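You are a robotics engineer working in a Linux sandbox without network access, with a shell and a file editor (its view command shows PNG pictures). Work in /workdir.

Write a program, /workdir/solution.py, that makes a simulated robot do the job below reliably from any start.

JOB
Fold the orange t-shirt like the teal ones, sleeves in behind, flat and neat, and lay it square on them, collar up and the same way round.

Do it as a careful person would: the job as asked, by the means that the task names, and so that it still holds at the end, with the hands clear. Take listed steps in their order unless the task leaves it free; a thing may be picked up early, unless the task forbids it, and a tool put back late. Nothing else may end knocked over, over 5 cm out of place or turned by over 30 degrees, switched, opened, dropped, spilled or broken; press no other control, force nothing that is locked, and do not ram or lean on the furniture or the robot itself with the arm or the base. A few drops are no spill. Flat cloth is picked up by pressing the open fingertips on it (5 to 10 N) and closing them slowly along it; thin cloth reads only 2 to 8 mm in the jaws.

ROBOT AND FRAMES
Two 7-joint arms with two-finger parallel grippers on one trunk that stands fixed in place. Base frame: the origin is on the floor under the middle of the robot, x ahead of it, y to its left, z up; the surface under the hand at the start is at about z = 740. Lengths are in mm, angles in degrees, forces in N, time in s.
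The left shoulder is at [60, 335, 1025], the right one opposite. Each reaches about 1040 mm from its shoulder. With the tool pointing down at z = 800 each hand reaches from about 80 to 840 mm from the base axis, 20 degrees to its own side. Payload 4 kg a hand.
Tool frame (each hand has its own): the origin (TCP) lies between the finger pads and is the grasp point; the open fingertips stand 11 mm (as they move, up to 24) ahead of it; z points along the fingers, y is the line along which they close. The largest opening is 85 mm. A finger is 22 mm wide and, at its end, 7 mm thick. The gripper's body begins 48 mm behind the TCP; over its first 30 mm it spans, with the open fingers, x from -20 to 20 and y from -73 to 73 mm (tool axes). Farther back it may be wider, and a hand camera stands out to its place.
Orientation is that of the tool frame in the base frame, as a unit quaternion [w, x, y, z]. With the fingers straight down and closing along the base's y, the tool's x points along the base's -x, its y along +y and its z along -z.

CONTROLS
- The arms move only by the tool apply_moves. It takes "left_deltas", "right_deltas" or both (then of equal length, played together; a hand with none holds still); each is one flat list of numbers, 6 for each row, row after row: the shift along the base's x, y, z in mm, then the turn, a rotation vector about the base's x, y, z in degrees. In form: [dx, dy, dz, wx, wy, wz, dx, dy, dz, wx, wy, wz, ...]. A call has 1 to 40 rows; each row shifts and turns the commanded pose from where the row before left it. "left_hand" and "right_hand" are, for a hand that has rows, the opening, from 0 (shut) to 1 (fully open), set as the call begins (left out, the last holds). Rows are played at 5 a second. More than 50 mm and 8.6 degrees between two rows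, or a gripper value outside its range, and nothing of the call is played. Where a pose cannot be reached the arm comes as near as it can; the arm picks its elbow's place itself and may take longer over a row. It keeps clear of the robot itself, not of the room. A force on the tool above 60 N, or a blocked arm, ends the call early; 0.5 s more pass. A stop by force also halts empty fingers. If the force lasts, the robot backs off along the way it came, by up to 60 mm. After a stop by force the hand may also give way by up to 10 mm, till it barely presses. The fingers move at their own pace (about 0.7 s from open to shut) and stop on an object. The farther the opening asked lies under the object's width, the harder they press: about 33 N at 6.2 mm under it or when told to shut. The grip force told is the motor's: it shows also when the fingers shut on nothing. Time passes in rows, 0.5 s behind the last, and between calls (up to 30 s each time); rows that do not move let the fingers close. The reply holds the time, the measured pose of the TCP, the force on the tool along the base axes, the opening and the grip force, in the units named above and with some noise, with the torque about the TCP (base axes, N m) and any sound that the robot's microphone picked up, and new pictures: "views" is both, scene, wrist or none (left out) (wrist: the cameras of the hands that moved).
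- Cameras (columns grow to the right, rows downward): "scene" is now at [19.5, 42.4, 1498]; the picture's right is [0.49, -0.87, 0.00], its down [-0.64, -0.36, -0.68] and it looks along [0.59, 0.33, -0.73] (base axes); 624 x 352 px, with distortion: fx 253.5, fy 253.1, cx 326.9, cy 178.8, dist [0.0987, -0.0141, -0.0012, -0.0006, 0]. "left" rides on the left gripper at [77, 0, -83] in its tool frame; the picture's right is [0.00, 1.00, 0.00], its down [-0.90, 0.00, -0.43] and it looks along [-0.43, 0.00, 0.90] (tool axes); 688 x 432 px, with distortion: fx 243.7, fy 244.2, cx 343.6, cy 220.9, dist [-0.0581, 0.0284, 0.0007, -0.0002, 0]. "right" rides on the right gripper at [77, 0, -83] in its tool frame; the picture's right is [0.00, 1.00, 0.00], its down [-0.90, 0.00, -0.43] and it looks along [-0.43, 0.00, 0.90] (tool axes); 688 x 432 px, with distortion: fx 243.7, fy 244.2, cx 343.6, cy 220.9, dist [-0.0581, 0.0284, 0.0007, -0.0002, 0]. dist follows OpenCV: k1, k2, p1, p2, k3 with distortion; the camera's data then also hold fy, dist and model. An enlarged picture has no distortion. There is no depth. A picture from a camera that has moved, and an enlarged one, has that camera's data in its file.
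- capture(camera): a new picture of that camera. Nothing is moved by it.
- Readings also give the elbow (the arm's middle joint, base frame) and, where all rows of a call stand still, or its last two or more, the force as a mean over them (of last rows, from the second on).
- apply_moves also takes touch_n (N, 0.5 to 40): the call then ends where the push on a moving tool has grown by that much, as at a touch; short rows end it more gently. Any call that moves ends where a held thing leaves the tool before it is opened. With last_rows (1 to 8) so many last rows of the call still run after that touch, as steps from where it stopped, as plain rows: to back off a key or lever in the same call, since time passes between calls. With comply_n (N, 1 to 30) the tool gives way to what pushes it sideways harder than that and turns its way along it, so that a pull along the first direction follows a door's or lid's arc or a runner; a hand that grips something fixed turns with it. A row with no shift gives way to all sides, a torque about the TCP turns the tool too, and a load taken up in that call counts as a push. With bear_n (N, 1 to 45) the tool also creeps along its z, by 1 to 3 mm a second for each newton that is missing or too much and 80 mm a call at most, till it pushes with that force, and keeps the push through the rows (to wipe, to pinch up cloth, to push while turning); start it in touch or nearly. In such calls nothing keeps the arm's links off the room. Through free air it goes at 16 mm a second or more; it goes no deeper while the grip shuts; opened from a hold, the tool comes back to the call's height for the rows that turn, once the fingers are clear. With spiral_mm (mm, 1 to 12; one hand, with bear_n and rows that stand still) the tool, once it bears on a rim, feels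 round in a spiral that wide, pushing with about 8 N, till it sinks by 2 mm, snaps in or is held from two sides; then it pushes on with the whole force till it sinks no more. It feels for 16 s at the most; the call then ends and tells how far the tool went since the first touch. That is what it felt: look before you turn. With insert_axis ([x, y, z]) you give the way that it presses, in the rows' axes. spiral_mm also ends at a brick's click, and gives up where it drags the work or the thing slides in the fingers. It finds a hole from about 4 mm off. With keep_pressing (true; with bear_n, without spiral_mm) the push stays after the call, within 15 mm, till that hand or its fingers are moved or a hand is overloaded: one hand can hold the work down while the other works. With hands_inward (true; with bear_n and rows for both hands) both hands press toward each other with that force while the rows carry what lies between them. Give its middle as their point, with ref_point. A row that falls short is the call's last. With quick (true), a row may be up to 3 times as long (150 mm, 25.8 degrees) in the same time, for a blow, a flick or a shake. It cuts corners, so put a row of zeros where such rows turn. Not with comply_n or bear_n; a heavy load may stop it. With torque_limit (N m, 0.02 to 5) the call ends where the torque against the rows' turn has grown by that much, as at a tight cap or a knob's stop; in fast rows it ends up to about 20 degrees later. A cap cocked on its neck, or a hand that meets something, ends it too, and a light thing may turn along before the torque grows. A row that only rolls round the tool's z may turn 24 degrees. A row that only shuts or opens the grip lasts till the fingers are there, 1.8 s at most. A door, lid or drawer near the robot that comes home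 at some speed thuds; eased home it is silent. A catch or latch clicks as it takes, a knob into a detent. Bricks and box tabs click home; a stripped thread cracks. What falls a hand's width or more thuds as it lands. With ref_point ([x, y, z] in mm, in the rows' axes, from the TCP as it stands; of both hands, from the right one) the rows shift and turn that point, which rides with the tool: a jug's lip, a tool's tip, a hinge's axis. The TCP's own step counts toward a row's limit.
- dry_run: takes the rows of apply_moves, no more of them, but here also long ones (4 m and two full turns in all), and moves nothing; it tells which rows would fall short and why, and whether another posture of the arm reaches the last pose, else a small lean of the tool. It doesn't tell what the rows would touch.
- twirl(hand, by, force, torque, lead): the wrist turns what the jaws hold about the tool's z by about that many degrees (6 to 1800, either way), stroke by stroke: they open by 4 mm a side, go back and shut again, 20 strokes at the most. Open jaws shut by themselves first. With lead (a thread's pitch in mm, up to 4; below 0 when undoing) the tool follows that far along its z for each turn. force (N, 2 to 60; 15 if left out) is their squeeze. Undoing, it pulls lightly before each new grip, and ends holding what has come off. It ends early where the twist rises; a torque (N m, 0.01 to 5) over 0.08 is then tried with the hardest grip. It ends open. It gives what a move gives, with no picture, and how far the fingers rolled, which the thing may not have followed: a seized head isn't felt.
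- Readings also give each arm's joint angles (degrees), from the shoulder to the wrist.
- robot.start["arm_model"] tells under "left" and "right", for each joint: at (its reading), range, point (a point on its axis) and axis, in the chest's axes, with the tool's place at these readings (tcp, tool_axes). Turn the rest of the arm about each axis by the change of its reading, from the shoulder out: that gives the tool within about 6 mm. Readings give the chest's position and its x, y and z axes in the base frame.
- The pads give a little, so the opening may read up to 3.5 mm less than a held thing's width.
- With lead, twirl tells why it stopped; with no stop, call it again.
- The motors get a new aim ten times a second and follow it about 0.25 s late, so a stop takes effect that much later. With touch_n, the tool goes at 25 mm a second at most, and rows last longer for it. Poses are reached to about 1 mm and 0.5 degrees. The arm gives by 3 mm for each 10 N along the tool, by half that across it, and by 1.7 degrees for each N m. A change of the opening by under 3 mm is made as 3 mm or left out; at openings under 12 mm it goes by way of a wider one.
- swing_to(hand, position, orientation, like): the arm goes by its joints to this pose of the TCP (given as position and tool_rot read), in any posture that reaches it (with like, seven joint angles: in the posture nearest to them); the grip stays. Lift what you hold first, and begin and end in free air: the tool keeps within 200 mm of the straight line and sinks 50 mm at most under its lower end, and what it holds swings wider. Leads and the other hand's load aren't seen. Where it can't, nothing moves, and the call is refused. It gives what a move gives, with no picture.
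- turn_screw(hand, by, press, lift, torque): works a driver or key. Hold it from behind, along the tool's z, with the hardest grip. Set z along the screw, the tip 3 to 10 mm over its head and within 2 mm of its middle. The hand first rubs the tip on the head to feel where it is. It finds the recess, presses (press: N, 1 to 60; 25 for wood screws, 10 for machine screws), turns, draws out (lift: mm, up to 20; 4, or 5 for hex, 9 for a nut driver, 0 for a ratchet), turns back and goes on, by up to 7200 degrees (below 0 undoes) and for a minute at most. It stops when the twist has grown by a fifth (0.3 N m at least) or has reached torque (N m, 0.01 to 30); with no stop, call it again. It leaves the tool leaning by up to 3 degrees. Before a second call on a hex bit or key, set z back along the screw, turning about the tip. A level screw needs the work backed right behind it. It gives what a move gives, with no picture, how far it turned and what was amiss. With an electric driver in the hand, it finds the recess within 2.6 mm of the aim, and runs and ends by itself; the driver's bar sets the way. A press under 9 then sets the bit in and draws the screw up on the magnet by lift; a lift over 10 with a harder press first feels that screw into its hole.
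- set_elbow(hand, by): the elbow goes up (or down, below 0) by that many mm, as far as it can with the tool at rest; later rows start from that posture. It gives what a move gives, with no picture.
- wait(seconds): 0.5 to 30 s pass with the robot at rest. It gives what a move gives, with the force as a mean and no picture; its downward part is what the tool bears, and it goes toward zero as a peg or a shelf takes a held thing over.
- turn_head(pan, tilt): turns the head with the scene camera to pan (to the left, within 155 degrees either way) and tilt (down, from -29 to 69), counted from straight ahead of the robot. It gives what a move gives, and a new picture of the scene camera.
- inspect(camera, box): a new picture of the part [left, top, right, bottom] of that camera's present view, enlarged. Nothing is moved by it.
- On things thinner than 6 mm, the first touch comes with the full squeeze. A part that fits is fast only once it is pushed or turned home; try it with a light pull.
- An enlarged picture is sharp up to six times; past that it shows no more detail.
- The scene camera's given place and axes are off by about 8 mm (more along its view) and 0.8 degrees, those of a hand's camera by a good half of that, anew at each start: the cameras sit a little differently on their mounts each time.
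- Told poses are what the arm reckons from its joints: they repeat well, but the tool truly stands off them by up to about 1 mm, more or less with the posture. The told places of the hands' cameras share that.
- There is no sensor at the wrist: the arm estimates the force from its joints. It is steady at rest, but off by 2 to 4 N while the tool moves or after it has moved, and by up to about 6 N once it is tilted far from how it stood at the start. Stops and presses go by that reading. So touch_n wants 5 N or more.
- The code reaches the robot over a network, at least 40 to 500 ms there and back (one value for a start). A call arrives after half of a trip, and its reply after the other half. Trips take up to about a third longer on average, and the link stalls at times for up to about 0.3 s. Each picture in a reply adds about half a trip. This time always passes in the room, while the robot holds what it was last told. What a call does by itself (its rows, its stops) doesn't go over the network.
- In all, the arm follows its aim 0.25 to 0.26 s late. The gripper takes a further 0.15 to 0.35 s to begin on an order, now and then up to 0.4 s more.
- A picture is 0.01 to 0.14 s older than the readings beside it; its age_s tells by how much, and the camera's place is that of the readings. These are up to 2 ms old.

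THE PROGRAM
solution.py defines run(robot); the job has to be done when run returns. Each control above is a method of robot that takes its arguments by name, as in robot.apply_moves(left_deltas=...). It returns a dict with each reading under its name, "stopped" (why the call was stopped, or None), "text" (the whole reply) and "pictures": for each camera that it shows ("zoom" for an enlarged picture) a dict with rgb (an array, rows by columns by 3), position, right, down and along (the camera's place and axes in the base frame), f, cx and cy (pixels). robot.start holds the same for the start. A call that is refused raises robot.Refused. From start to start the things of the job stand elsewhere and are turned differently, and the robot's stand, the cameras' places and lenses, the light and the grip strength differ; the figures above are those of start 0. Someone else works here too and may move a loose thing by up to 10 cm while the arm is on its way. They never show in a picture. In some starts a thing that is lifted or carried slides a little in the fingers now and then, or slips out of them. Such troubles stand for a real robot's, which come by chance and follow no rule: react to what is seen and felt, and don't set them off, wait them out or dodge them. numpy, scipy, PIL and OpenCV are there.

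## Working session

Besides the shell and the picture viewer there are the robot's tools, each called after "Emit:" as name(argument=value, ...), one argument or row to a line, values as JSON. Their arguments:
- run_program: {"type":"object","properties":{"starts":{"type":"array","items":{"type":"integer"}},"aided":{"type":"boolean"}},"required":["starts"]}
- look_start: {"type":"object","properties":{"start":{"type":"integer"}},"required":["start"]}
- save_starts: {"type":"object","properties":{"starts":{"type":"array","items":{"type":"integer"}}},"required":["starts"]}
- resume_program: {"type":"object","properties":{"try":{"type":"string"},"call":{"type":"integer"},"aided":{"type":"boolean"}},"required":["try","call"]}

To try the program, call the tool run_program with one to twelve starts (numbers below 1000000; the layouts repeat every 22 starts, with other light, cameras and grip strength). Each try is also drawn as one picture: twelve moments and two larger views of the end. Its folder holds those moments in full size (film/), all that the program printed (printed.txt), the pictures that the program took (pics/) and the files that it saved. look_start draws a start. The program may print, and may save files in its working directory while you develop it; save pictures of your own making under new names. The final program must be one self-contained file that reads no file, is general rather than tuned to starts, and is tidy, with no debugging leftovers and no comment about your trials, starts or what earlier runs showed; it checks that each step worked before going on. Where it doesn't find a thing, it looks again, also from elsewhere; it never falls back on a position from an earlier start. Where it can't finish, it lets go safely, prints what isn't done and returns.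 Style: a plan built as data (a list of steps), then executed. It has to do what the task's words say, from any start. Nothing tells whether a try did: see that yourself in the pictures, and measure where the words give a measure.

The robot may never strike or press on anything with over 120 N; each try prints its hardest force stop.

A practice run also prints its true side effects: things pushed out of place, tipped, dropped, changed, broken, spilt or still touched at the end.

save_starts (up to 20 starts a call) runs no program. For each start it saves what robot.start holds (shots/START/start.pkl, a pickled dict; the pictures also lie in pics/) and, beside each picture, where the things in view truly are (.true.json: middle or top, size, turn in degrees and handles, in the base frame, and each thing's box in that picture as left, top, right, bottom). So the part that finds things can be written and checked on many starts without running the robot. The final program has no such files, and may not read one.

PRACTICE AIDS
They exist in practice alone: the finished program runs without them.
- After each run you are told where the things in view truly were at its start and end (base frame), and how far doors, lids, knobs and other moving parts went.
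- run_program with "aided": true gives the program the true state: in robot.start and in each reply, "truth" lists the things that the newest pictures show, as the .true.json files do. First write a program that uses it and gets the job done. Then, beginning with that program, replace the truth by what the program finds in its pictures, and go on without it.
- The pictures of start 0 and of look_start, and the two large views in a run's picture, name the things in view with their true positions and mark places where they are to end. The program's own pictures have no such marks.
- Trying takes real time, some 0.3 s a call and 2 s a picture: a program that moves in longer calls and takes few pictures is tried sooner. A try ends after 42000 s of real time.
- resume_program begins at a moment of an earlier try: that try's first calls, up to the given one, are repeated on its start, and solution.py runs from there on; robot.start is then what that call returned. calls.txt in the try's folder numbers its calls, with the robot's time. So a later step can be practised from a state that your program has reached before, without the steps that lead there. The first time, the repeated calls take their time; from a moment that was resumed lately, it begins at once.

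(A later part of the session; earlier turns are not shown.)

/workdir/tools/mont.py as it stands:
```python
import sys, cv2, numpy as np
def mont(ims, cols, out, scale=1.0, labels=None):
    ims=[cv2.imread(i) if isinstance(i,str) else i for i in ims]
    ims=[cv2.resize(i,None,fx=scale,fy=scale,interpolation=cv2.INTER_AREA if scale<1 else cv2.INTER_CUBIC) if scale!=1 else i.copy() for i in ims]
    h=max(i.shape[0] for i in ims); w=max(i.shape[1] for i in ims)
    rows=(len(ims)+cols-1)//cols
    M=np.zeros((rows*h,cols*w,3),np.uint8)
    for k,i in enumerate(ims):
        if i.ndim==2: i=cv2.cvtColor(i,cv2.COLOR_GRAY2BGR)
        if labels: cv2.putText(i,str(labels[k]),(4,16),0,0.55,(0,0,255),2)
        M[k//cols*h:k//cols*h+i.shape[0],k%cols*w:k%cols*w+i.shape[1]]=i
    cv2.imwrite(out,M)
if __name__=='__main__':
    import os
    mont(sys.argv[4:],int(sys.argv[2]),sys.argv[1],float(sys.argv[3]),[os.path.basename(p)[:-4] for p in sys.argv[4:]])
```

```bash
cd /workdir; ls -R runs/004_start2; cat runs/004_start2/calls.txt | cut -c1-300; head -c 5000 runs/004_start2/printed.txt
```

```text
runs/004_start2:
calls.txt
film
film.png
pics
printed.txt
solution.py

runs/004_start2/film:
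00_0s.png
01_3s.png
02_3s.png
03_8s.png
04_8s.png
05_14s.png
06_14s.png
07_19s.png
08_19s.png
09_21s.png
10_21s.png
11_24s.png

runs/004_start2/pics:
000_left.json
000_left.png
000_right.json
000_right.png
000_scene.json
000_scene.png
001_left.json
001_left.png
001_right.json
001_right.png
001_scene.json
001_scene.png
002_zoom.json
002_zoom.png
003_zoom.json
003_zoom.png
005_left.json
005_left.png
005_scene.json
005_scene.png
008_left.json
008_left.png
008_scene.json
008_scene.png
009_scene.json
009_scene.png
010_zoom.json
010_zoom.png
1 2.7 s apply_moves
2 3.2 s inspect
3 3.5 s inspect
4 6.2 s apply_moves
5 8.1 s apply_moves
6 14.4 s apply_moves
7 19.0 s apply_moves
8 20.6 s turn_head
9 20.9 s inspect
10 23.7 s wait
[{'name': 'orange t-shirt', 'centre': [522.0, 23.0, 775.0], 'corners': [[421.0, -32.0, 742.0], [559.0, -59.0, 742.0], [615.0, 93.0, 751.0], [457.0, 117.0, 741.0]], 'top_z': 858.0, 'own_corners': [[534.0, -21.0, 743.0], [535.0, 20.0, 741.0], [587.0, 78.0, 741.0], [423.0, -10.0, 741.0]], 'lies_open': 0.21, 'neck': [501.0, 74.0, 746.0]}, {'name': 'folded teal t-shirt', 'centre': [393.0, -397.0, 771.0], 'size': [189.0, 229.0, 21.0], 'yaw': -68.0, 'tilt': 0, 'foot_top_z': [761.0, 782.0]}, {'name': 'folded teal t-shirt', 'centre': [401.0, -389.0, 750.0], 'size': [189.0, 229.0, 21.0], 'yaw': -71.0, 'tilt': 0, 'foot_top_z': [738.0, 762.0]}]
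[7s t=2.7] look stop=None l:[571.6, 55.8, 1011.3] F[0.0, -0.6, 1.2] w85.1 r:[484.0, -363.3, 1005.3] F[0.8, 1.5, -0.8] w85.1
      {'name': 'orange t-shirt', 'centre': [522.0, 23.0, 775.0], 'corners': [[421.0, -32.0, 742.0], [559.0, -59.0, 742.0], [615.0, 93.0, 751.0], [457.0, 117.0, 741.0]], 'top_z': 858.0, 'own_corners': [[534.0, -21.0, 743.0], [535.0, 20.0, 741.0], [587.0, 78.0, 741.0], [423.0, -10.0, 741.0]], 'lies_open': 0.21, 'neck': [501.0, 74.0, 746.0]}
t: 2.7
left_position: [571.6, 55.8, 1011.3]
left_tool_rot: [-0.16, -0.001, 0.987, -0.001]
left_contact_force: [0.0, -0.6, 1.2]
left_torque: [-0.07, 0.04, -0.11]
left_gripper_width: 85.1
left_grasp_force: 0.0
left_joint angles: [21.6, 59.5, -16.4, 19.6, 5.0, 117.7, 149.6]
left_elbow: [398.0, 202.1, 1240.0]
left hand out of reach, approached as far as the arm can: row 6 (row 6: joint 6 at its end (1 is at the shoulder); short by 30.0 mm and 3.0 degrees)
right_position: [484.0, -363.3, 1005.3]
right_tool_rot: [-0.191, 0.001, 0.982, 0.003]
right_contact_force: [0.8, 1.5, -0.8]
right_torque: [-0.13, 0.08, 0.13]
right_gripper_width: 85.1
right_grasp_force: 0.1
right_joint angles: [-24.6, 40.4, -41.4, 69.4, 20.0, 100.5, 165.4]
right_elbow: [302.1, -447.9, 1347.9]
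left joints allow a turn about the tool's z of: [30.0, -330.0]
right joints allow a turn about the tool's z of: [360.0, -30.0]
chest position: [-0.0, 0.0, 1024.7]
chest axes: [[1.0, 0.0, 0.0], [0.0, 1.0, 0.0], [0.0, 0.0, 1.0]]
head pan, tilt: [-4.9, 55.3]
dict_keys(['stopped', 'text', 't', 'left_position', 'left_tool_rot', 'left_contact_force', 'left_torque', 'left_gripper_width', 'left_grasp_force', 'left_joint angles', 'left_elbow', 'left hand out of reach, approached as far as the arm can', 'right_position', 'right_tool_rot', 'right_contact_force', 'right_torque', 'right_gripper_width', 'right_grasp_force', 'right_joint angles', 'right_elbow', "left joints allow a turn about the tool's z of", "right joints allow a turn about the tool's z of", 'chest position', 'chest axes', 'head pan, tilt', 'truth', 'pictures'])
1.41 times; it has an f, cx and cy of its own {'position': array([ 524.9,   55. , 1114.9]), 'right': array([-0.0026,  1.    , -0.0014]), 'down': array([0.9925, 0.0028, 0.1224]), 'along': array([ 0.1224, -0.0011, -0.9925]), 'f': 342.6, 'cx': 343.2, 'cy': 218.2, 'age_s': 0.044, 'rgb': (433, 688, 3)} 8.176502227783203
1.41 times; it has an f, cx and cy of its own {'position': array([ 442.9, -364.8, 1110. ]), 'right': array([0.0013, 1.    , 0.0034]), 'down': array([ 0.9982, -0.0015,  0.0607]), 'along': array([ 0.0607,  0.0032, -0.9982]), 'f': 342.6, 'cx': 343.2, 'cy': 218.2, 'age_s': 0.028, 'rgb': (433, 688, 3)} 9.221906423568726
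[13s t=6.2] above stop=None l:[471.2, 56.1, 940.1] F[-0.9, -1.2, 0.1] w85.1 r:[391.8, -366.7, 1113.7] F[-1.4, -0.7, -0.3] w85.1
      {'name': 'orange t-shirt', 'centre': [522.0, 23.0, 775.0], 'corners': [[421.0, -32.0, 742.0], [559.0, -59.0, 742.0], [615.0, 93.0, 751.0], [457.0, 117.0, 741.0]], 'top_z': 858.0, 'own_corners': [[534.0, -21.0, 743.0], [535.0, 20.0, 741.0], [587.0, 78.0, 741.0], [423.0, -10.0, 741.0]], 'lies_open': 0.21, 'neck': [501.0, 74.0, 746.0]}
[20s t=8.1] down stop=None l:[471.4, 55.6, 820.7] F[-0.1, -0.4, 0.5] w85.1 r:[391.4, -366.5, 1113.7] F[0.0, 0.6, -0.4] w85.1
      {'name': 'orange t-shirt', 'centre': [522.0, 23.0, 775.0], 'corners': [[421.0, -32.0, 742.0], [559.0, -59.0, 742.0], [615.0, 93.0, 751.0], [457.0, 117.0, 741.0]], 'top_z': 855.0, 'own_corners': [[534.0, -21.0, 743.0], [535.0, 20.0, 741.0], [587.0, 78.0, 741.0], [423.0, -10.0, 741.0]], 'lies_open': 0.21, 'neck': [500.0, 74.0, 746.0]}
[82s t=14.4] shut stop=None l:[471.3, 55.5, 820.3] F[-0.2, -0.8, 0.0] w6.3 r:[391.4, -366.5, 1113.8] F[0.0, 0.6, -0.5] w85.1
      {'name': 'orange t-shirt', 'centre': [520.0, 27.0, 773.0], 'corners': [[421.0, -32.0, 742.0], [557.0, -59.0, 742.0], [615.0, 93.0, 751.0], [458.0, 119.0, 741.0]], 'top_z': 843.0, 'own_corners': [[534.0, -21.0, 743.0], [535.0, 20.0, 741.0], [587.0, 78.0, 741.0], [423.0, -10.0, 741.0]], 'lies_open': 0.21, 'neck': [501.0, 75.0, 744.0]}
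[128s t=19.0] up stop=None l:[471.0, 56.4, 1265.2] F[-0.9, -2.5, 0.0] w6.3 r:[391.4, -366.5, 1113.7] F[0.5, 0.9, 0.3] w85.1
      {'name': 'orange t-shirt', 'centre': [489.0, 55.0, 1118.0], 'corners': [[413.0, 34.0, 1094.0], [521.0, -52.0, 987.0], [575.0, 112.0, 1
```

View /workdir/runs/004_start2/film.png

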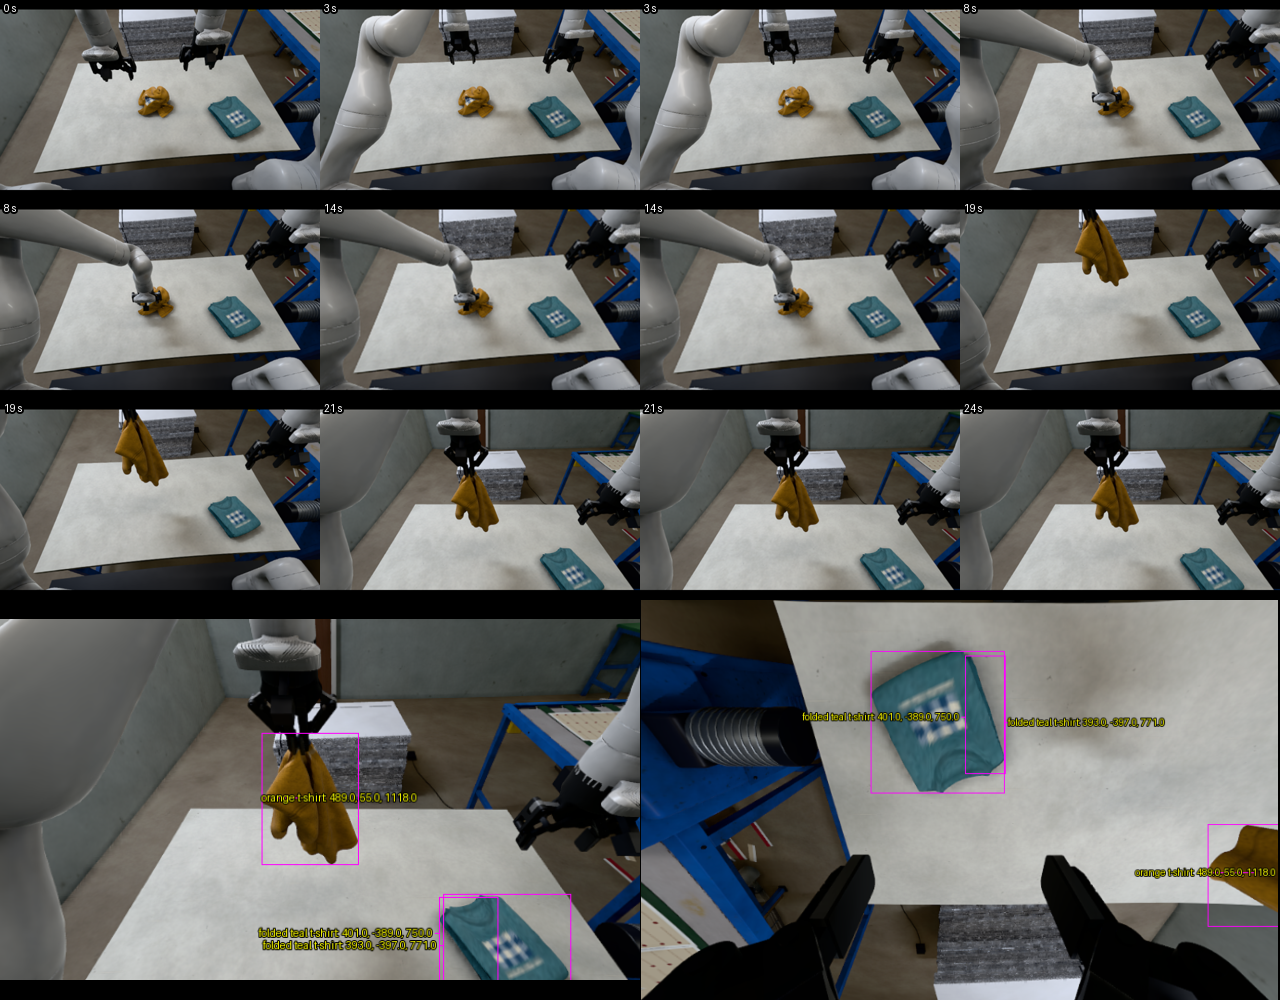

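```bash
cd /workdir && P=runs/004_start2/pics; python3 tools/mont.py view/a.png 2 1.3 $P/002_zoom.png $P/003_zoom.png $P/005_left.png $P/008_left.png $P/010_zoom.png $P/001_left.png; python3 -c "import mujoco; print(mujoco.__version__)"
```

```text
3.10.0
```

View /workdir/view/a.png

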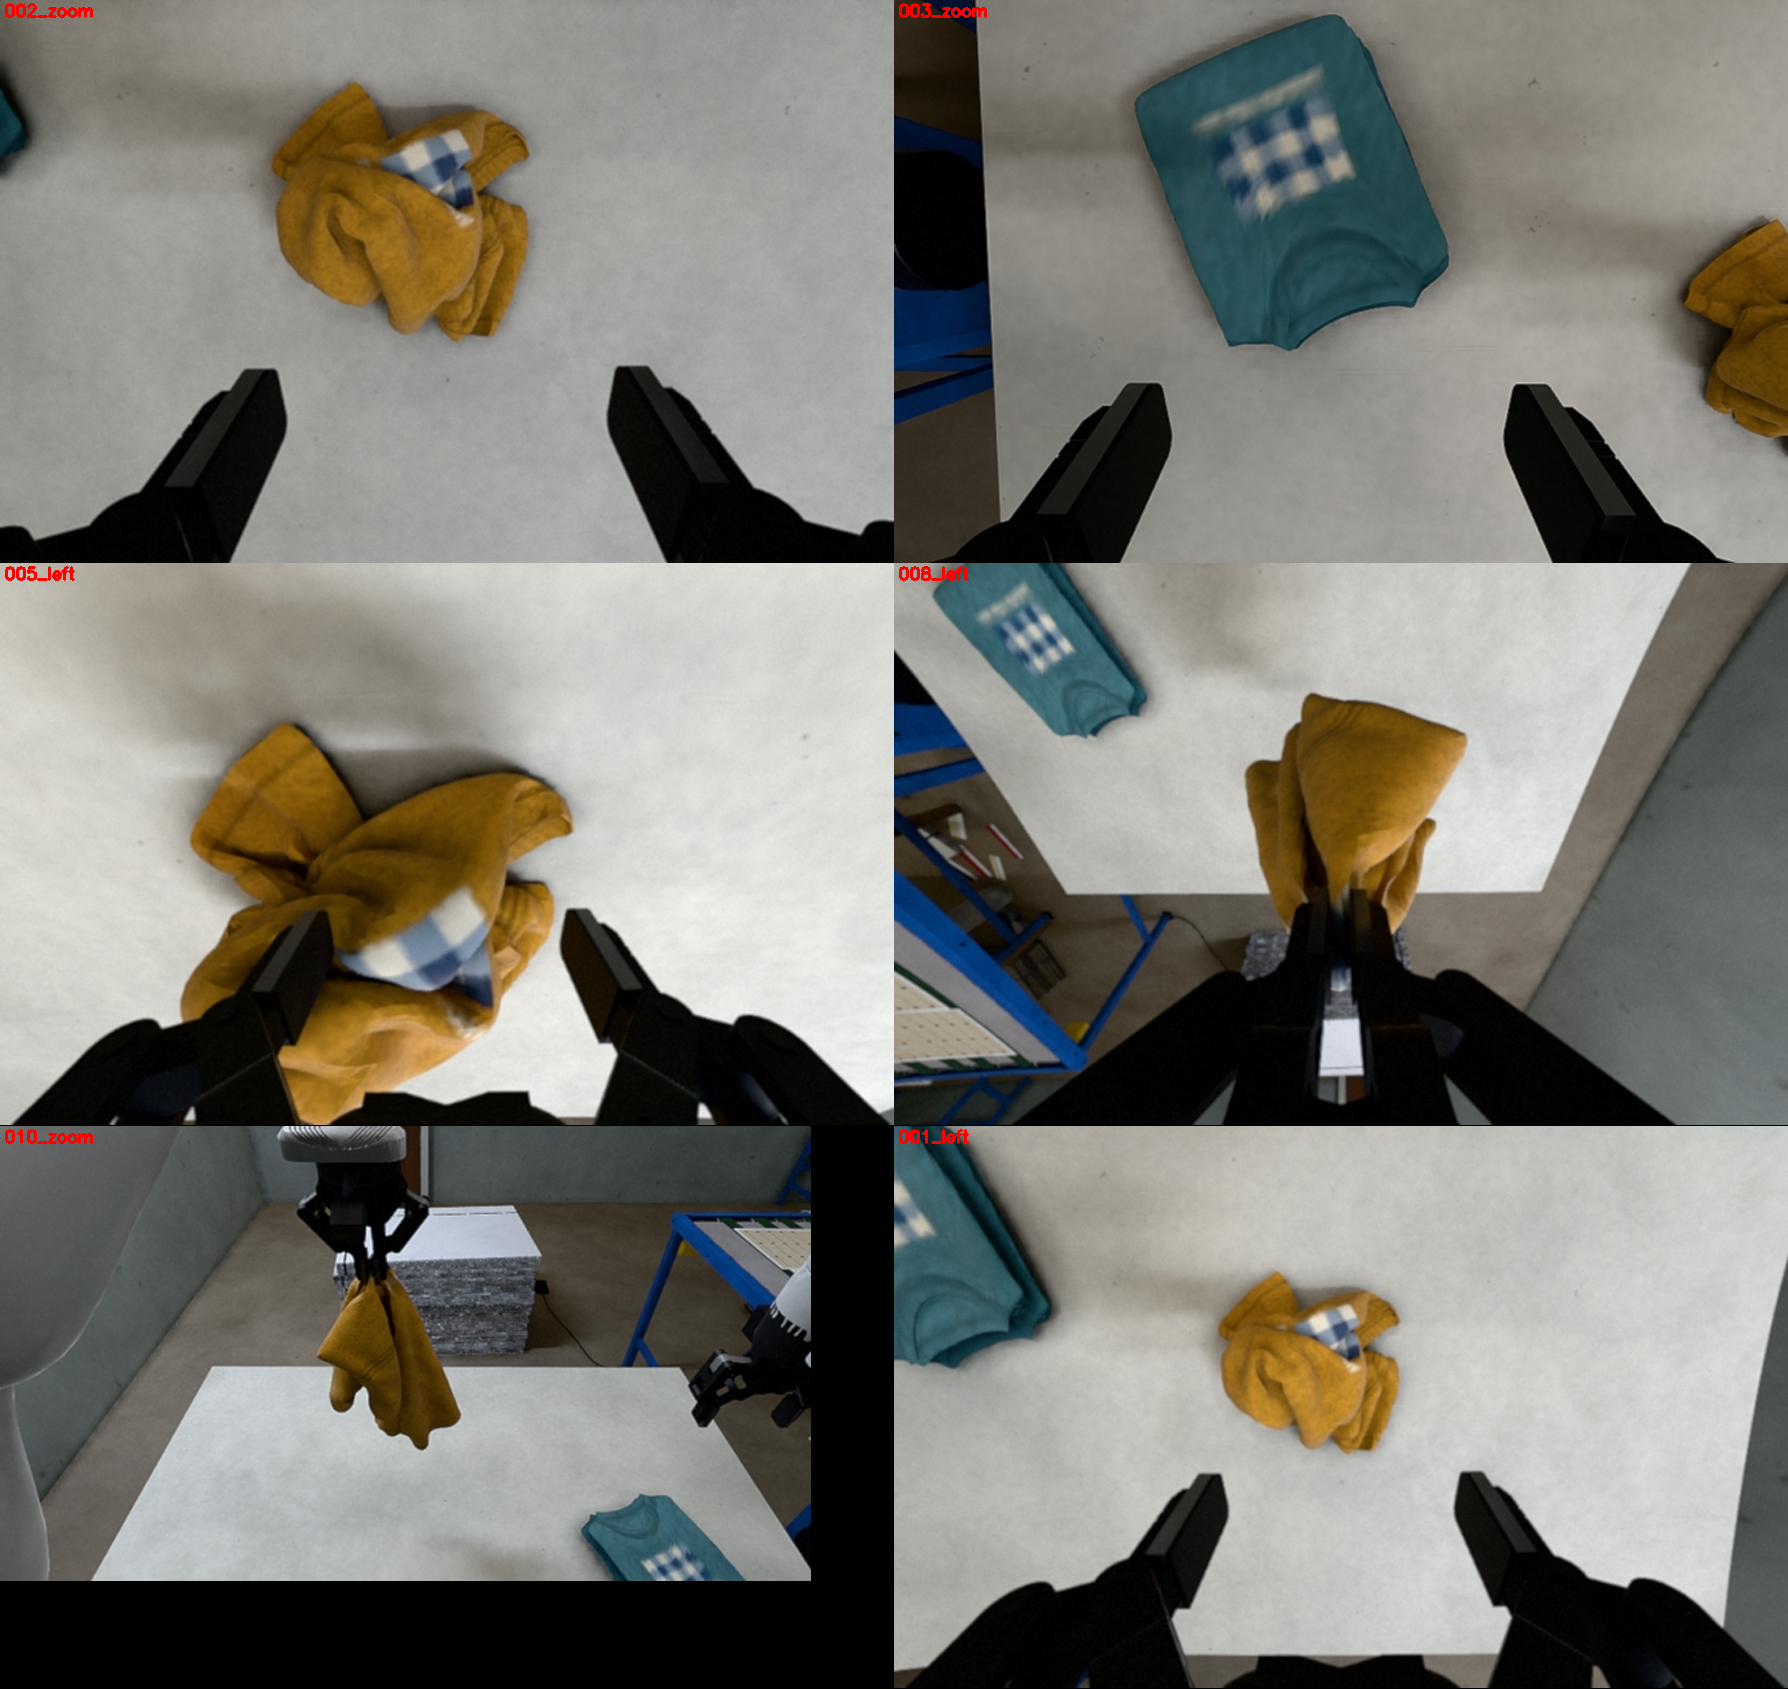

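```bash
cd /workdir && cat > tools/geo.py <<'E'
import numpy as np, cv2, json, pickle, sys
sys.path.insert(0,'/workdir/tools')
from mont import mont
def load(path):
    d=json.load(open(path[:-4]+'.json')); d={k:(np.array(v,float) if isinstance(v,list) else v) for k,v in d.items()}
    d['rgb']=cv2.imread(path)[:,:,::-1].copy(); return d
def project(pic,P):
    d=np.asarray(P,float)-pic['position']; z=d@pic['along']; zz=np.maximum(z,1e-3)
    x=d@pic['right']/zz; y=d@pic['down']/zz; r2=x*x+y*y
    ok=(z>1)&(r2<3.2)
    if 'dist' in pic:
        k1,k2,p1,p2,k3=pic['dist']; g=1+k1*r2+k2*r2*r2
        x,y=x*g+2*p1*x*y+p2*(r2+2*x*x), y*g+p1*(r2+2*y*y)+2*p2*x*y
    u=pic['f']*x+pic['cx']; v=pic.get('fy',pic['f'])*y+pic['cy']
    return np.where(ok,u,-1e3),np.where(ok,v,-1e3)
def ortho(pic,z=740,res=4,x=(0,1100),y=(-1100,1100)):
    X,Y=np.meshgrid(np.arange(x[1],x[0],-res),np.arange(y[1],y[0],-res),indexing='ij')
    u,v=project(pic,np.stack([X,Y,np.full(X.shape,z)],-1))
    return cv2.remap(pic['rgb'],u.astype('f4'),v.astype('f4'),cv2.INTER_LINEAR)[:,:,::-1].copy()
E
python3 -c "
import sys; sys.path.insert(0,'tools')
from geo import *
ims=[]
for i in range(22):
    d=pickle.load(open(f'shots/{i}/start.pkl','rb'))
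    o=np.max([ortho(p,res=5) for k,p in d['pictures'].items() if k!='scene'],0)
    for x in range(0,1100,200): cv2.line(o,(0,(1100-x)//5),(440,(1100-x)//5),(0,120,0),1)
    for y in range(-1000,1100,200): cv2.line(o,((1100-y)//5,0),((1100-y)//5,220),(0,120,0) if y else (0,0,255),1)
    for s in(335,-335): cv2.circle(o,((1100-s)//5,(1100-60)//5),730//5,(255,0,0),1)
    ims.append(o)
mont(ims,4,'view/a.png',1,list(range(22)))
"
```

```text
(no output)
```

View /workdir/view/a.png

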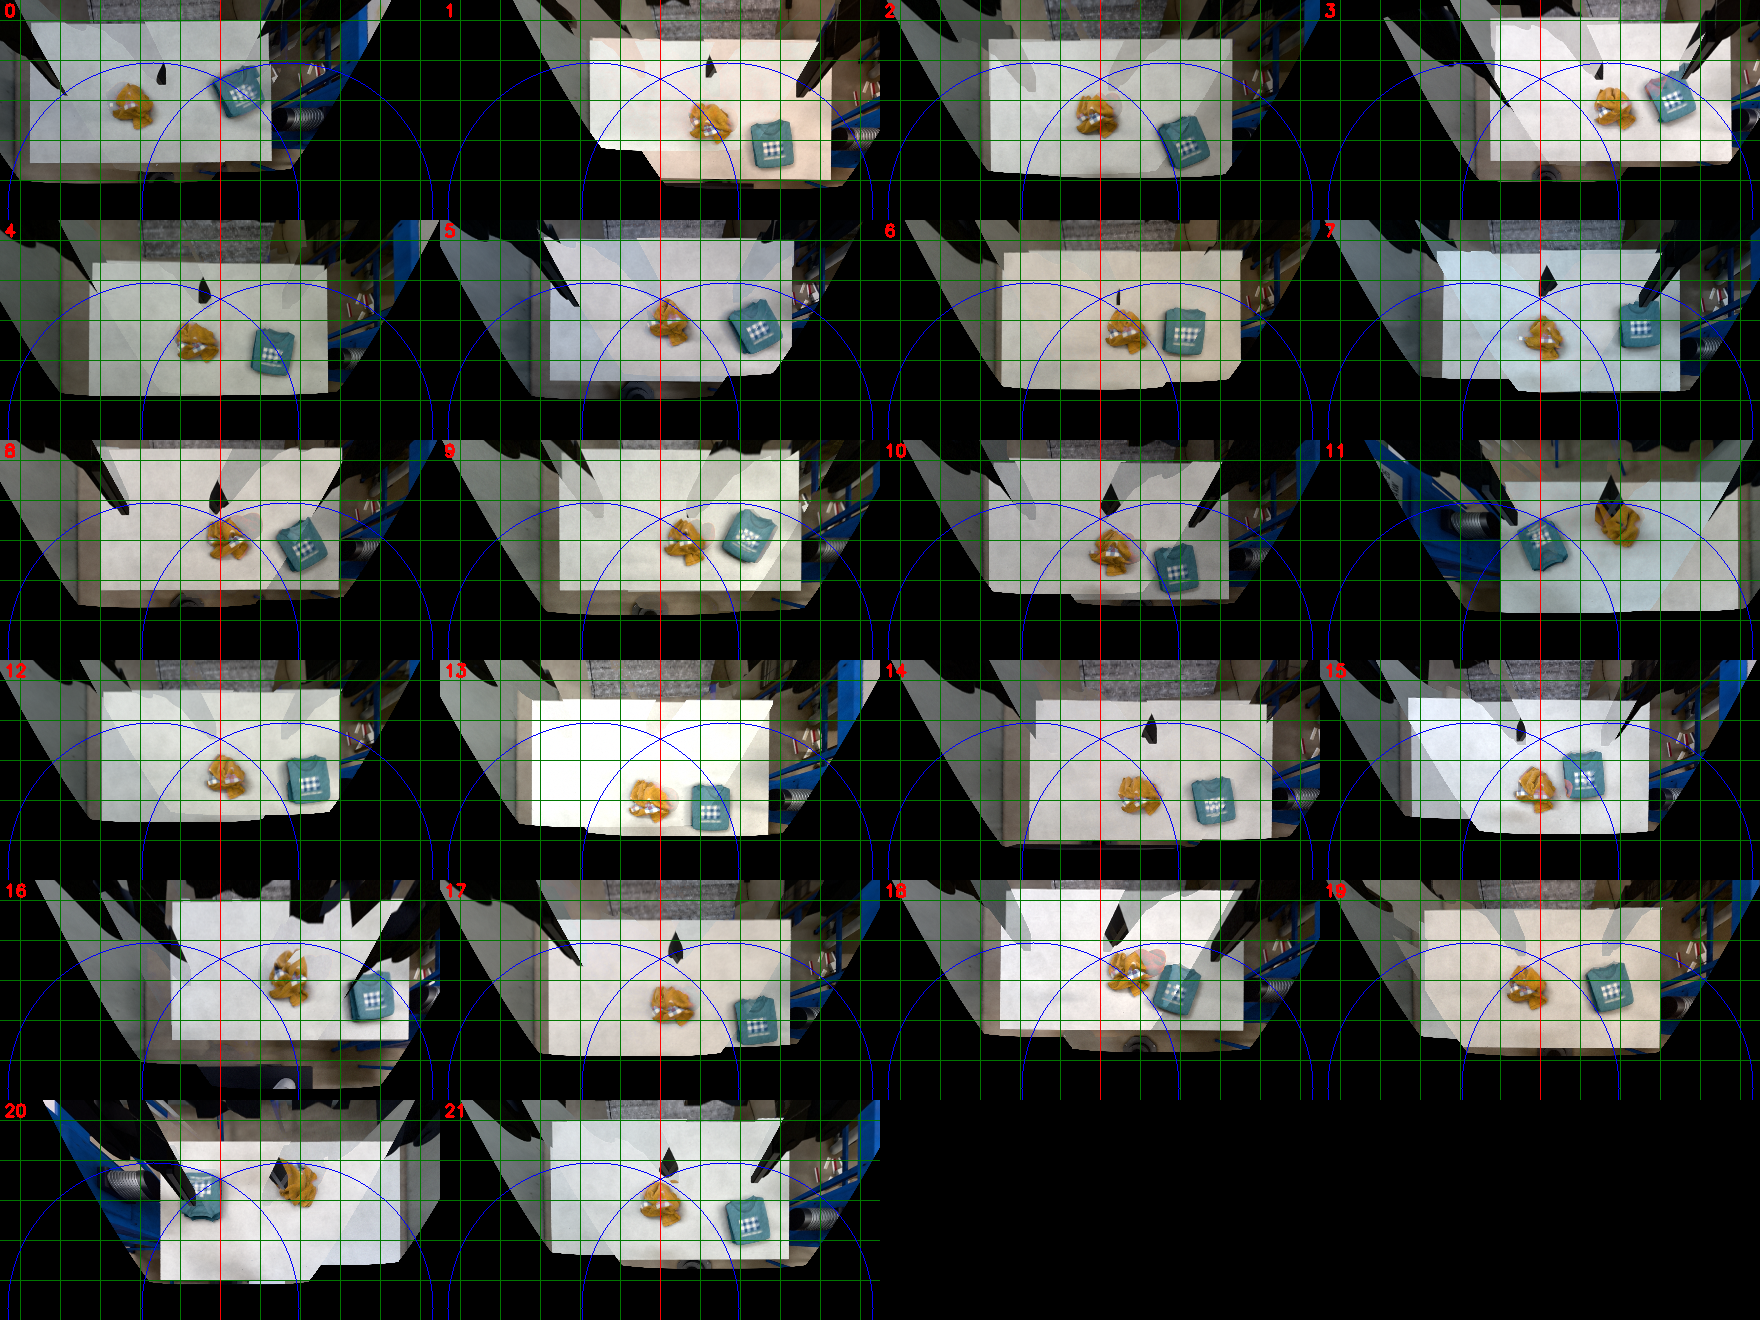

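Emit:
run_program(
  starts=[2,12],
  aided=true,
)

```text
start 2: the program ran to its end; ended at 41 s after 19 calls; force stops 0; side effects: none; picture: runs/005_start2/film.png
truly, at the start (base frame, mm): orange t-shirt middle [522.0, 23.0, 775.0], its own corners (two of the hem, then the upper outer ends) [[534.0, -21.0, 743.0], [535.0, 20.0, 741.0], [587.0, 78.0, 741.0], [423.0, -10.0, 741.0]], the middle of its top edge [501.0, 74.0, 746.0], 21% lying open; folded teal t-shirt middle [393.0, -397.0, 771.0], turned -68.0 degrees; folded teal t-shirt middle [401.0, -389.0, 750.0], turned -71.0 degrees
truly, at the end (base frame, mm): orange t-shirt middle [310.0, 92.0, 753.0], its own corners (two of the hem, then the upper outer ends) [[412.0, -33.0, 742.0], [372.0, 251.0, 742.0], [231.0, 229.0, 743.0], [320.0, -130.0, 752.0]], the middle of its top edge [225.0, 57.0, 742.0], 45% lying open
 'top_z': 1003.0, 'own_corners': [[496.0, -24.0, 742.0], [472.0, 151.0, 761.0], [516.0, 121.0, 969.0], [430.0, -159.0, 970.0]], 'lies_open': 0.17, 'neck': [463.0, -7.0, 844.0]}
[296s t=29.2] lift stop=None l:[499.2, 195.1, 1241.8] F[0.9, -9.6, -0.1] w8.1 r:[497.4, -197.0, 1250.8] F[-0.9, 7.3, -0.6] w4.1 left hand out of reach, approached as far as the arm can: row 6 (row 6: joint 6 at its end (1 is at the shoulder); short by 8.0 mm and 0.0 degrees)
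      {'centre': [498.0, 42.0, 1157.0], 'top_z': 1249.0, 'own_corners': [[509.0, -55.0, 960.0], [482.0, 187.0, 1006.0], [517.0, 196.0, 1214.0], [480.0, -195.0, 1220.0]], 'lies_open': 0.15, 'neck': [479.0, 8.0, 1133.0]}
[340s t=31.9] stretch stop=None l:[507.9, 205.1, 1241.4] F[-1.4, -10.6, -1.0] w8.1 r:[497.1, -196.1, 1251.0] F[-0.7, 9.7, -1.3] w4.1 left hand out of reach, approached as far as the arm can: row 1 (row 1: joint 6 at its end (1 is at the shoulder); short by 33.0 mm and 0.0 degrees) right hand out of reach, approached as far as the arm can: row 1 (row 1: joint 6 at its end (1 is at the shoulder); short by 38.0 mm and 2.0 degrees)
      {'centre': [502.0, 49.0, 1158.0], 'top_z': 1248.0, 'own_corners': [[514.0, -50.0, 963.0], [486.0, 196.0, 1006.0], [526.0, 207.0, 1213.0], [479.0, -193.0, 1221.0]], 'lies_open': 0.15, 'neck': [479.0, 14.0, 1137.0]}
[409s t=35.1] lay stop=None l:[301.9, 339.0, 790.1] F[1.9, -19.0, -0.4] w8.5 r:[304.2, -115.2, 792.1] F[-1.7, 17.7, 0.6] w3.0
      {'centre': [316.0, 160.0, 761.0], 'top_z': 794.0, 'own_corners': [[386.0, 6.0, 743.0], [370.0, 262.0, 742.0], [320.0, 340.0, 762.0], [292.0, -105.0, 767.0]], 'lies_open': 0.35, 'neck': [260.0, 130.0, 742.0]}
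[445s t=37.7] open stop=None l:[303.7, 336.2, 791.1] F[-0.7, -0.6, 1.1] w42.9 r:[306.2, -107.3, 793.6] F[-0.7, -0.3, 1.6] w42.5 right hand out of reach, approached as far as the arm can: row 1 (row 1: the arm can't take that pose from this posture; short by 0.0 mm and 3.0 degrees)
      {'centre': [309.0, 93.0, 754.0], 'top_z': 795.0, 'own_corners': [[412.0, -33.0, 742.0], [372.0, 251.0, 742.0], [231.0, 229.0, 743.0], [301.0, -92.0, 766.0]], 'lies_open': 0.44, 'neck': [225.0, 57.0, 742.0]}
[460s t=40.6] look stop=None l:[346.5, 508.8, 1098.4] F[-0.1, -1.1, 0.0] w42.9 r:[495.6, 81.2, 1144.8] F[-0.6, 1.5, 1.8] w42.5
      {'centre': [310.0, 92.0, 753.0], 'top_z': 795.0, 'own_corners': [[412.0, -33.0, 742.0], [372.0, 251.0, 742.0], [231.0, 229.0, 743.0], [320.0, -130.0, 752.0]], 'lies_open': 0.45, 'neck': [225.0, 57.0, 742.0]}

start 12: the program ran to its end; ended at 27 s after 12 calls; force stops 0; side effects: none; picture: runs/005_start12/film.png
truly, at the start (base frame, mm): orange t-shirt middle [521.0, -33.0, 775.0], its own corners (two of the hem, then the upper outer ends) [[520.0, -79.0, 743.0], [533.0, -40.0, 741.0], [599.0, 3.0, 741.0], [417.0, -39.0, 741.0]], the middle of its top edge [514.0, 22.0, 746.0], 20% lying open; folded teal t-shirt middle [504.0, -421.0, 771.0], turned -83.0 degrees; folded teal t-shirt middle [516.0, -411.0, 750.0], turned -85.0 degrees
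truly, at the end (base frame, mm): orange t-shirt middle [468.0, -13.0, 753.0], its own corners (two of the hem, then the upper outer ends) [[327.0, 48.0, 752.0], [442.0, 175.0, 742.0], [493.0, 186.0, 753.0], [429.0, -243.0, 753.0]], the middle of its top edge [391.0, -44.0, 753.0], 44% lying open; folded teal t-shirt middle [504.0, -421.0, 771.0], turned -83.0 degrees; folded teal t-shirt middle [516.0, -411.0, 750.0], turned -85.0 degrees
.0, -40.0, 741.0], [599.0, 3.0, 741.0], [417.0, -39.0, 741.0]], 'lies_open': 0.2, 'neck': [514.0, 22.0, 746.0]}
[19s t=8.8] bear stop=None l:[450.3, 299.7, 1100.2] F[0.2, 1.4, 0.4] w85.2 r:[435.7, -38.5, 769.9] F[-0.4, 0.5, 0.2] w42.5
      {'centre': [521.0, -33.0, 775.0], 'top_z': 858.0, 'own_corners': [[520.0, -79.0, 743.0], [533.0, -40.0, 741.0], [599.0, 3.0, 741.0], [417.0, -39.0, 741.0]], 'lies_open': 0.2, 'neck': [514.0, 22.0, 746.0]}
[40s t=10.7] shut stop=None l:[450.2, 299.7, 1100.3] F[0.2, 1.5, 0.4] w85.2 r:[436.1, -38.2, 767.1] F[1.3, -0.8, 6.2] w2.5
      {'centre': [519.0, -32.0, 774.0], 'top_z': 856.0, 'own_corners': [[520.0, -79.0, 743.0], [533.0, -40.0, 741.0], [599.0, 3.0, 741.0], [417.0, -39.0, 740.0]], 'lies_open': 0.2, 'neck': [514.0, 22.0, 746.0]}
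[78s t=14.0] lift stop=None l:[450.3, 299.7, 1100.0] F[0.5, 0.9, 0.7] w85.2 r:[449.2, -50.4, 1346.8] F[1.0, -0.6, -1.7] w2.5
      {'centre': [501.0, -42.0, 1092.0], 'top_z': 1355.0, 'own_corners': [[479.0, 27.0, 1017.0], [491.0, -46.0, 868.0], [546.0, -16.0, 908.0], [462.0, -39.0, 1317.0]], 'lies_open': 0.14, 'neck': [476.0, 17.0, 1134.0]}
[115s t=17.4] carry stop=None l:[450.1, 551.1, 1100.1] F[0.0, -0.3, -0.3] w85.2 r:[450.2, 280.4, 1329.9] F[1.2, -1.9, -1.5] w2.5
      {'centre': [477.0, 332.0, 1075.0], 'top_z': 1338.0, 'own_corners': [[417.0, 378.0, 1005.0], [464.0, 324.0, 849.0], [478.0, 395.0, 895.0], [457.0, 295.0, 1301.0]], 'lies_open': 0.14, 'neck': [430.0, 363.0, 1121.0]}
[167s t=22.0] lay stop=None l:[450.2, 550.5, 1100.0] F[0.0, 0.0, -0.1] w85.2 r:[450.3, -248.4, 791.5] F[-0.8, 0.1, -0.4] w2.5
      {'centre': [468.0, -13.0, 754.0], 'top_z': 785.0, 'own_corners': [[327.0, 48.0, 752.0], [442.0, 175.0, 742.0], [493.0, 185.0, 753.0], [434.0, -249.0, 763.0]], 'lies_open': 0.44, 'neck': [391.0, -45.0, 753.0]}
[193s t=24.2] open stop=None l:[450.2, 550.5, 1100.1] F[0.1, -0.1, -0.2] w85.2 r:[450.5, -249.5, 790.3] F[-0.4, -0.3, -0.1] w42.5
      {'centre': [468.0, -12.0, 753.0], 'top_z': 785.0, 'own_corners': [[327.0, 48.0, 752.0], [442.0, 175.0, 742.0], [493.0, 186.0, 753.0], [426.0, -237.0, 755.0]], 'lies_open': 0.44, 'neck': [391.0, -44.0, 753.0]}
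[211s t=26.9] look stop=None l:[500.0, 49.4, 1098.9] F[0.7, 0.3, -0.3] w85.2 r:[399.5, -399.5, 1100.7] F[-0.3, 1.0, 0.2] w42.5
      {'centre': [468.0, -13.0, 753.0], 'top_z': 785.0, 'own_corners': [[327.0, 48.0, 752.0], [442.0, 175.0, 742.0], [493.0, 186.0, 753.0], [429.0, -243.0, 753.0]], 'lies_open': 0.44, 'neck': [391.0, -44.0, 753.0]}
```

```bash
cd /workdir; cat /tmp/load.txt; grep wall runs/005*/printed.txt; cut -c1-260 runs/005_start2/printed.txt | head -60; python3 tools/mont.py view/a.png 3 0.9 $(ls runs/005_start2/pics/*.png | grep -v 000_); python3 tools/mont.py view/b.png 3 0.9 $(ls runs/005_start12/pics/*.png | grep -v 000_)
```

```text
0.01 0.02 0.00 1/136 1475
0.00 0.02 0.00 1/135 1477
0.06 0.03 0.00 1/135 1479
0.04 0.03 0.00 1/135 1481
0.02 0.02 0.00 1/135 1483
0.01 0.02 0.00 1/135 1485
0.01 0.02 0.00 1/135 1487
0.15 0.05 0.01 1/133 1490
0.09 0.04 0.01 1/132 1504
0.05 0.04 0.00 1/132 1506
0.03 0.03 0.00 1/132 1509
0.02 0.03 0.00 1/132 1511
runs/005_start12/printed.txt:wall 1798705793.2839532
runs/005_start2/printed.txt:wall 1798705791.9491174
[0s t=0.0] start stop=None l:[436.7, 143.1, 1051.6] F[0.0, 0.0, 0.0] w85.1 r:[430.1, -160.3, 1090.9] F[0.0, 0.0, 0.0] w85.1
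      {'centre': [522.0, 23.0, 775.0], 'top_z': 858.0, 'own_corners': [[534.0, -21.0, 743.0], [535.0, 20.0, 741.0], [587.0, 78.0, 741.0], [423.0, -10.0, 741.0]], 'lies_open': 0.21, 'neck': [501.0, 74.0, 746.0]}
wall 1798705791.9491174
[4s t=3.3] unwind stop=None l:[437.0, 142.7, 1052.3] F[0.2, 0.2, -1.7] w85.1 r:[430.3, -160.2, 1090.7] F[0.1, -1.4, -0.4] w85.1
      {'centre': [522.0, 23.0, 775.0], 'top_z': 858.0, 'own_corners': [[534.0, -21.0, 743.0], [535.0, 20.0, 741.0], [587.0, 78.0, 741.0], [423.0, -10.0, 741.0]], 'lies_open': 0.21, 'neck': [501.0, 74.0, 746.0]}
t: 3.3
left_position: [437.0, 142.7, 1052.3]
left_tool_rot: [0.001, 1.0, 0.001, 0.002]
left_contact_force: [0.2, 0.2, -1.7]
left_torque: [-0.27, 0.08, -0.04]
left_gripper_width: 85.1
left_grasp_force: 0.0
left_joint angles: [75.8, 29.9, 79.7, 88.7, -29.5, 85.8, 4.4]
left_elbow: [123.0, 124.1, 1387.0]
right_position: [430.3, -160.2, 1090.7]
right_tool_rot: [0.001, 1.0, 0.0, 0.002]
right_contact_force: [0.1, -1.4, -0.4]
right_torque: [0.25, 0.02, 0.02]
right_gripper_width: 85.1
right_grasp_force: 0.0
right_joint angles: [76.1, 25.3, 79.6, 85.0, -24.8, 89.8, 2.4]
right_elbow: [115.1, -152.9, 1402.8]
left joints allow a turn about the tool's z of: [190.0, -210.0]
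right joints allow a turn about the tool's z of: [200.0, -190.0]
chest position: [-0.0, 0.0, 1024.7]
chest axes: [[1.0, 0.0, 0.0], [0.0, 1.0, 0.0001], [0.0, -0.0001, 1.0]]
head pan, tilt: [-4.9, 55.3]
[6s t=4.8] ready stop=None l:[449.6, 301.0, 1098.9] F[-0.5, -0.1, -0.8] w85.1 r:[419.7, -100.0, 1000.1] F[-1.1, -1.8, 1.3] w85.1
      {'centre': [522.0, 23.0, 775.0], 'top_z': 858.0, 'own_corners': [[534.0, -21.0, 743.0], [535.0, 20.0, 741.0], [587.0, 78.0, 741.0], [423.0, -10.0, 741.0]], 'lies_open': 0.21, 'neck': [501.0, 74.0, 746.0]}
[8s t=6.8] above stop=None l:[449.4, 300.3, 1099.0] F[0.1, -0.2, -2.0] w85.1 r:[439.7, -4.7, 879.9] F[-0.1, -0.5, -0.4] w43.3
      {'centre': [522.0, 23.0, 775.0], 'top_z': 858.0, 'own_corners': [[534.0, -21.0, 743.0], [535.0, 20.0, 741.0], [587.0, 78.0, 741.0], [423.0, -10.0, 741.0]], 'lies_open': 0.21, 'neck': [501.0, 74.0, 746.0]}
[13s t=8.4] down stop=None l:[449.4, 300.3, 1099.1] F[0.3, 0.4, -2.0] w85.1 r:[440.7, -4.9, 771.8] F[0.4, 1.1, -0.3] w43.3
      {'centre': [522.0, 23.0, 775.0], 'top_z': 858.0, 'own_corners': [[534.0, -21.0, 743.0], [535.0, 20.0, 741.0], [587.0, 78.0, 741.0], [423.0, -10.0, 741.0]], 'lies_open': 0.21, 'neck': [501.0, 74.0, 746.0]}
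[20s t=9.4] bear stop=None l:[449.4, 300.3, 1099.0] F[0.2, 0.3, -2.0] w85.1 r:[440.8, -4.8, 768.8] F[1.1, -1.6, -1.2] w43.3
      {'centre': [522.0, 23.0, 775.0], 'top_z': 857.0, 'own_corners': [[534.0, -21.0, 743.0], [535.0, 20.0, 741.0], [587.0, 78.0, 741.0], [423.0, -10.0, 741.0]], 'lies_open': 0.21, 'neck': [501.0, 74.0, 746.0]}
[39s t=11.3] shut stop=None l:[449.3, 300.3, 1099.1] F[0.2, 0.4, -2.0] w85.1 r:[441.1, -4.3, 767.3] F[-1.0, -1.8, 8.2] w3.7
      {'centre': [521.0, 24.0, 775.0], 'top_z': 856.0, 'own_corners': [[534.0, -21.0, 743.0], [535.0, 20.0, 741.0], [587.0, 78.0, 741.0], [423.0, -10.0, 740.0]], 'lies_open': 0.2, 'neck': [501.0, 75.0, 746.0]}
[49s t=12.2]  stop=None l:[449.4, 300.3, 1099.0] F[-0.1, 0.6, -1.0] w85.1 r:[439.3, -5.2, 796.9] F[0.6, 0.2, 0.2] w3.7
      {'centre': [522.0, 25.0, 777.0], 'top_z': 857.0, 'own_corners': [[534.0, -21.0, 743.0], [535.0, 20.0, 741.0], [587.0, 78.0, 741.0], [421.0, -11.0, 768.0]], 'lies_open': 0.2, 'neck': [501.0, 74.0, 745.0]}
[70s t=13.8] drag stop=None l:[449.4, 300.2, 1099.0] F[-0.6, -0.1, -0.4] w85.1 r:[380.0, -150.0, 798.9] F[-0.5, -0.3, -0.3] w3.7
      {'centre': [507.0, -15.0, 767.0], 'top_z': 820.0, 'own_corners': [[534.0, -25.0, 743.0], [535.0, 20.0, 741.0], [587.0, 78.0, 741.0], [362.0, -156.0, 770.0]], 'lies_open': 0.28, 'neck': [455.0, 28.0, 742.0]}
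[103s t=16.5] above stop=None l:[577.3, 66.9, 879.4] F[-0.9, 0.1, 0.7] w42.9 r:[380.2, -149.4, 799.0] F[0.8, 0.1, -0.1] w3.7
      {'centre': [507.0, -14.0, 767.0], 'top_z': 820.0, 'own_corners': [[534.0, -25.0, 743.0], [535.0, 20.0, 741.0], [587.0, 78.0, 741.0], [362.0, -156.0, 770.0]], 'lies_open': 0.28, 'neck': [455.0, 28.0, 742.0]}
[118s t=17.8] down stop=None l:[577.4, 66.4, 772.8] F[0.1, -2.1, 0.5] w42.9 r:[380.1, -149.3, 799.1] F[0.6, 0.5, -0.4] w3.7
      {'centre': [508.0, -14.0, 765.0], 'top_z': 817.0, 'own_corners': [[534.0, -25.0, 743.0], [535.0, 20.0, 741.0], [587.0, 79.0, 741.0], [362.0, -155.0, 770.0]], 'lies_open': 0.28, 'neck': [456.0, 28.0, 742.0]}
[131s t=18.8] bear stop=None l:[577.5, 66.5, 769.8] F[-1.8, -1.2, 1.4] w42.9 r:[380.1, -149.4, 799.0] F[0.6, 0.6, -0.5] w3.7
      {'centre': [509.0, -14.0, 765.0], 'top_z': 816.0, 'own_corners': [[534.0, -25.0, 743.0], [535.0, 20.0, 741.0], [587.0, 79.0, 741.0], [362.0, -155.0, 770.0]], 'lies_open': 0.28, 'neck': [456.0, 28.0, 742.0]}
[168s t=20.9] shut stop=None l:[578.4, 66.8, 768.0] F[0.0, -1.9, 7.2] w8.1 r:[380.1, -149.4, 799.1] F[0.6, 0.6, -0.4] w3.7
      {'centre': [509.0, -12.0, 764.0], 'top_z': 814.0, 'own_corners': [[534.0, -25.0, 743.0], [534.0, 19.0, 741.0], [594.0, 77.0, 741.0], [362.0, -155.0, 770.0]], 'lies_open': 0.26, 'neck': [456.0, 29.0, 742.0]}
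[200s t=22.9] lift stop=None l:[498.6, 119.5, 996.7] F[0.3, -1.8, 0.1] w7.8 r:[449.9, -159.9, 999.6] F[-1.6, -1.6, -1.5] w3.7
      {'centre': [482.0, 10.0, 889.0], 'top_z': 1003.0, 'own_corners': [[496.0, -24.0, 742.0], [472.0, 151.0, 761.0], [516.0, 121.0, 969.0], [430.0, -159.0, 970.0]], 'lies_open': 0.17, 'neck': [463.0, -7.0, 844.0]}
[296s t=29.2] lift stop=None l:[499.2, 195.1, 1241.8] F[0.9, -9.6, -0.1] w8.1 r:[497.4, -197.0, 1250.8] F[-0.9, 7.3, -0.6] w4.1 left hand out of reach, approached as far as the arm can: row 6 (row 6: joint 6 at its end (1 is at the shoulder); short by 8.0 mm a
      {'centre': [498.0, 42.0, 1157.0], 'top_z': 1249.0, 'own_corners': [[509.0, -55.0, 960.0], [482.0, 187.0, 1006.0], [517.0, 196.0, 1214.0], [480.0, -195.0, 1220.0]], 'lies_open': 0.15, 'neck': [479.0, 8.0, 1133.0]}
[340s t=31.9] stretch stop=None l:[507.9, 205.1, 1241.4] F[-1.4, -10.6, -1.0] w8.1 r:[497.1, -196.1, 1251.0] F[-0.7, 9.7, -1.3] w4.1 left hand out of reach, approached as far as the arm can: row 1 (row 1: joint 6 at its end (1 is at the shoulder); short by 33.
      {'centre': [502.0, 49.0, 1158.0], 'top_z': 1248.0, 'own_corners': [[514.0, -50.0, 963.0], [486.0, 196.0, 1006.0], [526.0, 207.0, 1213.0], [479.0, -193.0, 1221.0]], 'lies_open': 0.15, 'neck': [479.0, 14.0, 1137.0]}
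[409s t=35.1] lay stop=None l:[301.9, 339.0, 790.1] F[1.9, -19.0, -0.4] w8.5 r:[304.2, -115.2, 792.1] F[-1.7, 17.7, 0.6] w3.0
      {'centre': [316.0, 160.0, 761.0], 'top_z': 794.0, 'own_corners': [[386.0, 6.0, 743.0], [370.0, 262.0, 742.0], [320.0, 340.0, 762.0], [292.0, -105.0, 767.0]], 'lies_open': 0.35, 'neck': [260.0, 130.0, 742.0]}
[445s t=37.7] open stop=None l:[303.7, 336.2, 791.1] F[-0.7, -0.6, 1.1] w42.9 r:[306.2, -107.3, 793.6] F[-0.7, -0.3, 1.6] w42.5 right hand out of reach, approached as far as the arm can: row 1 (row 1: the arm can't take that pose from this posture; short by 0.
      {'centre': [309.0, 93.0, 754.0], 'top_z': 795.0, 'own_corners': [[412.0, -33.0, 742.0], [372.0, 251.0, 742.0], [231.0, 229.0, 743.0], [301.0, -92.0, 766.0]], 'lies_open': 0.44, 'neck': [225.0, 57.0, 742.0]}
[460s t=40.6] look stop=None l:[346.5, 508.8, 1098.4] F[-0.1, -1.1, 0.0] w42.9 r:[495.6, 81.2, 1144.8] F[-0.6, 1.5, 1.8] w42.5
```

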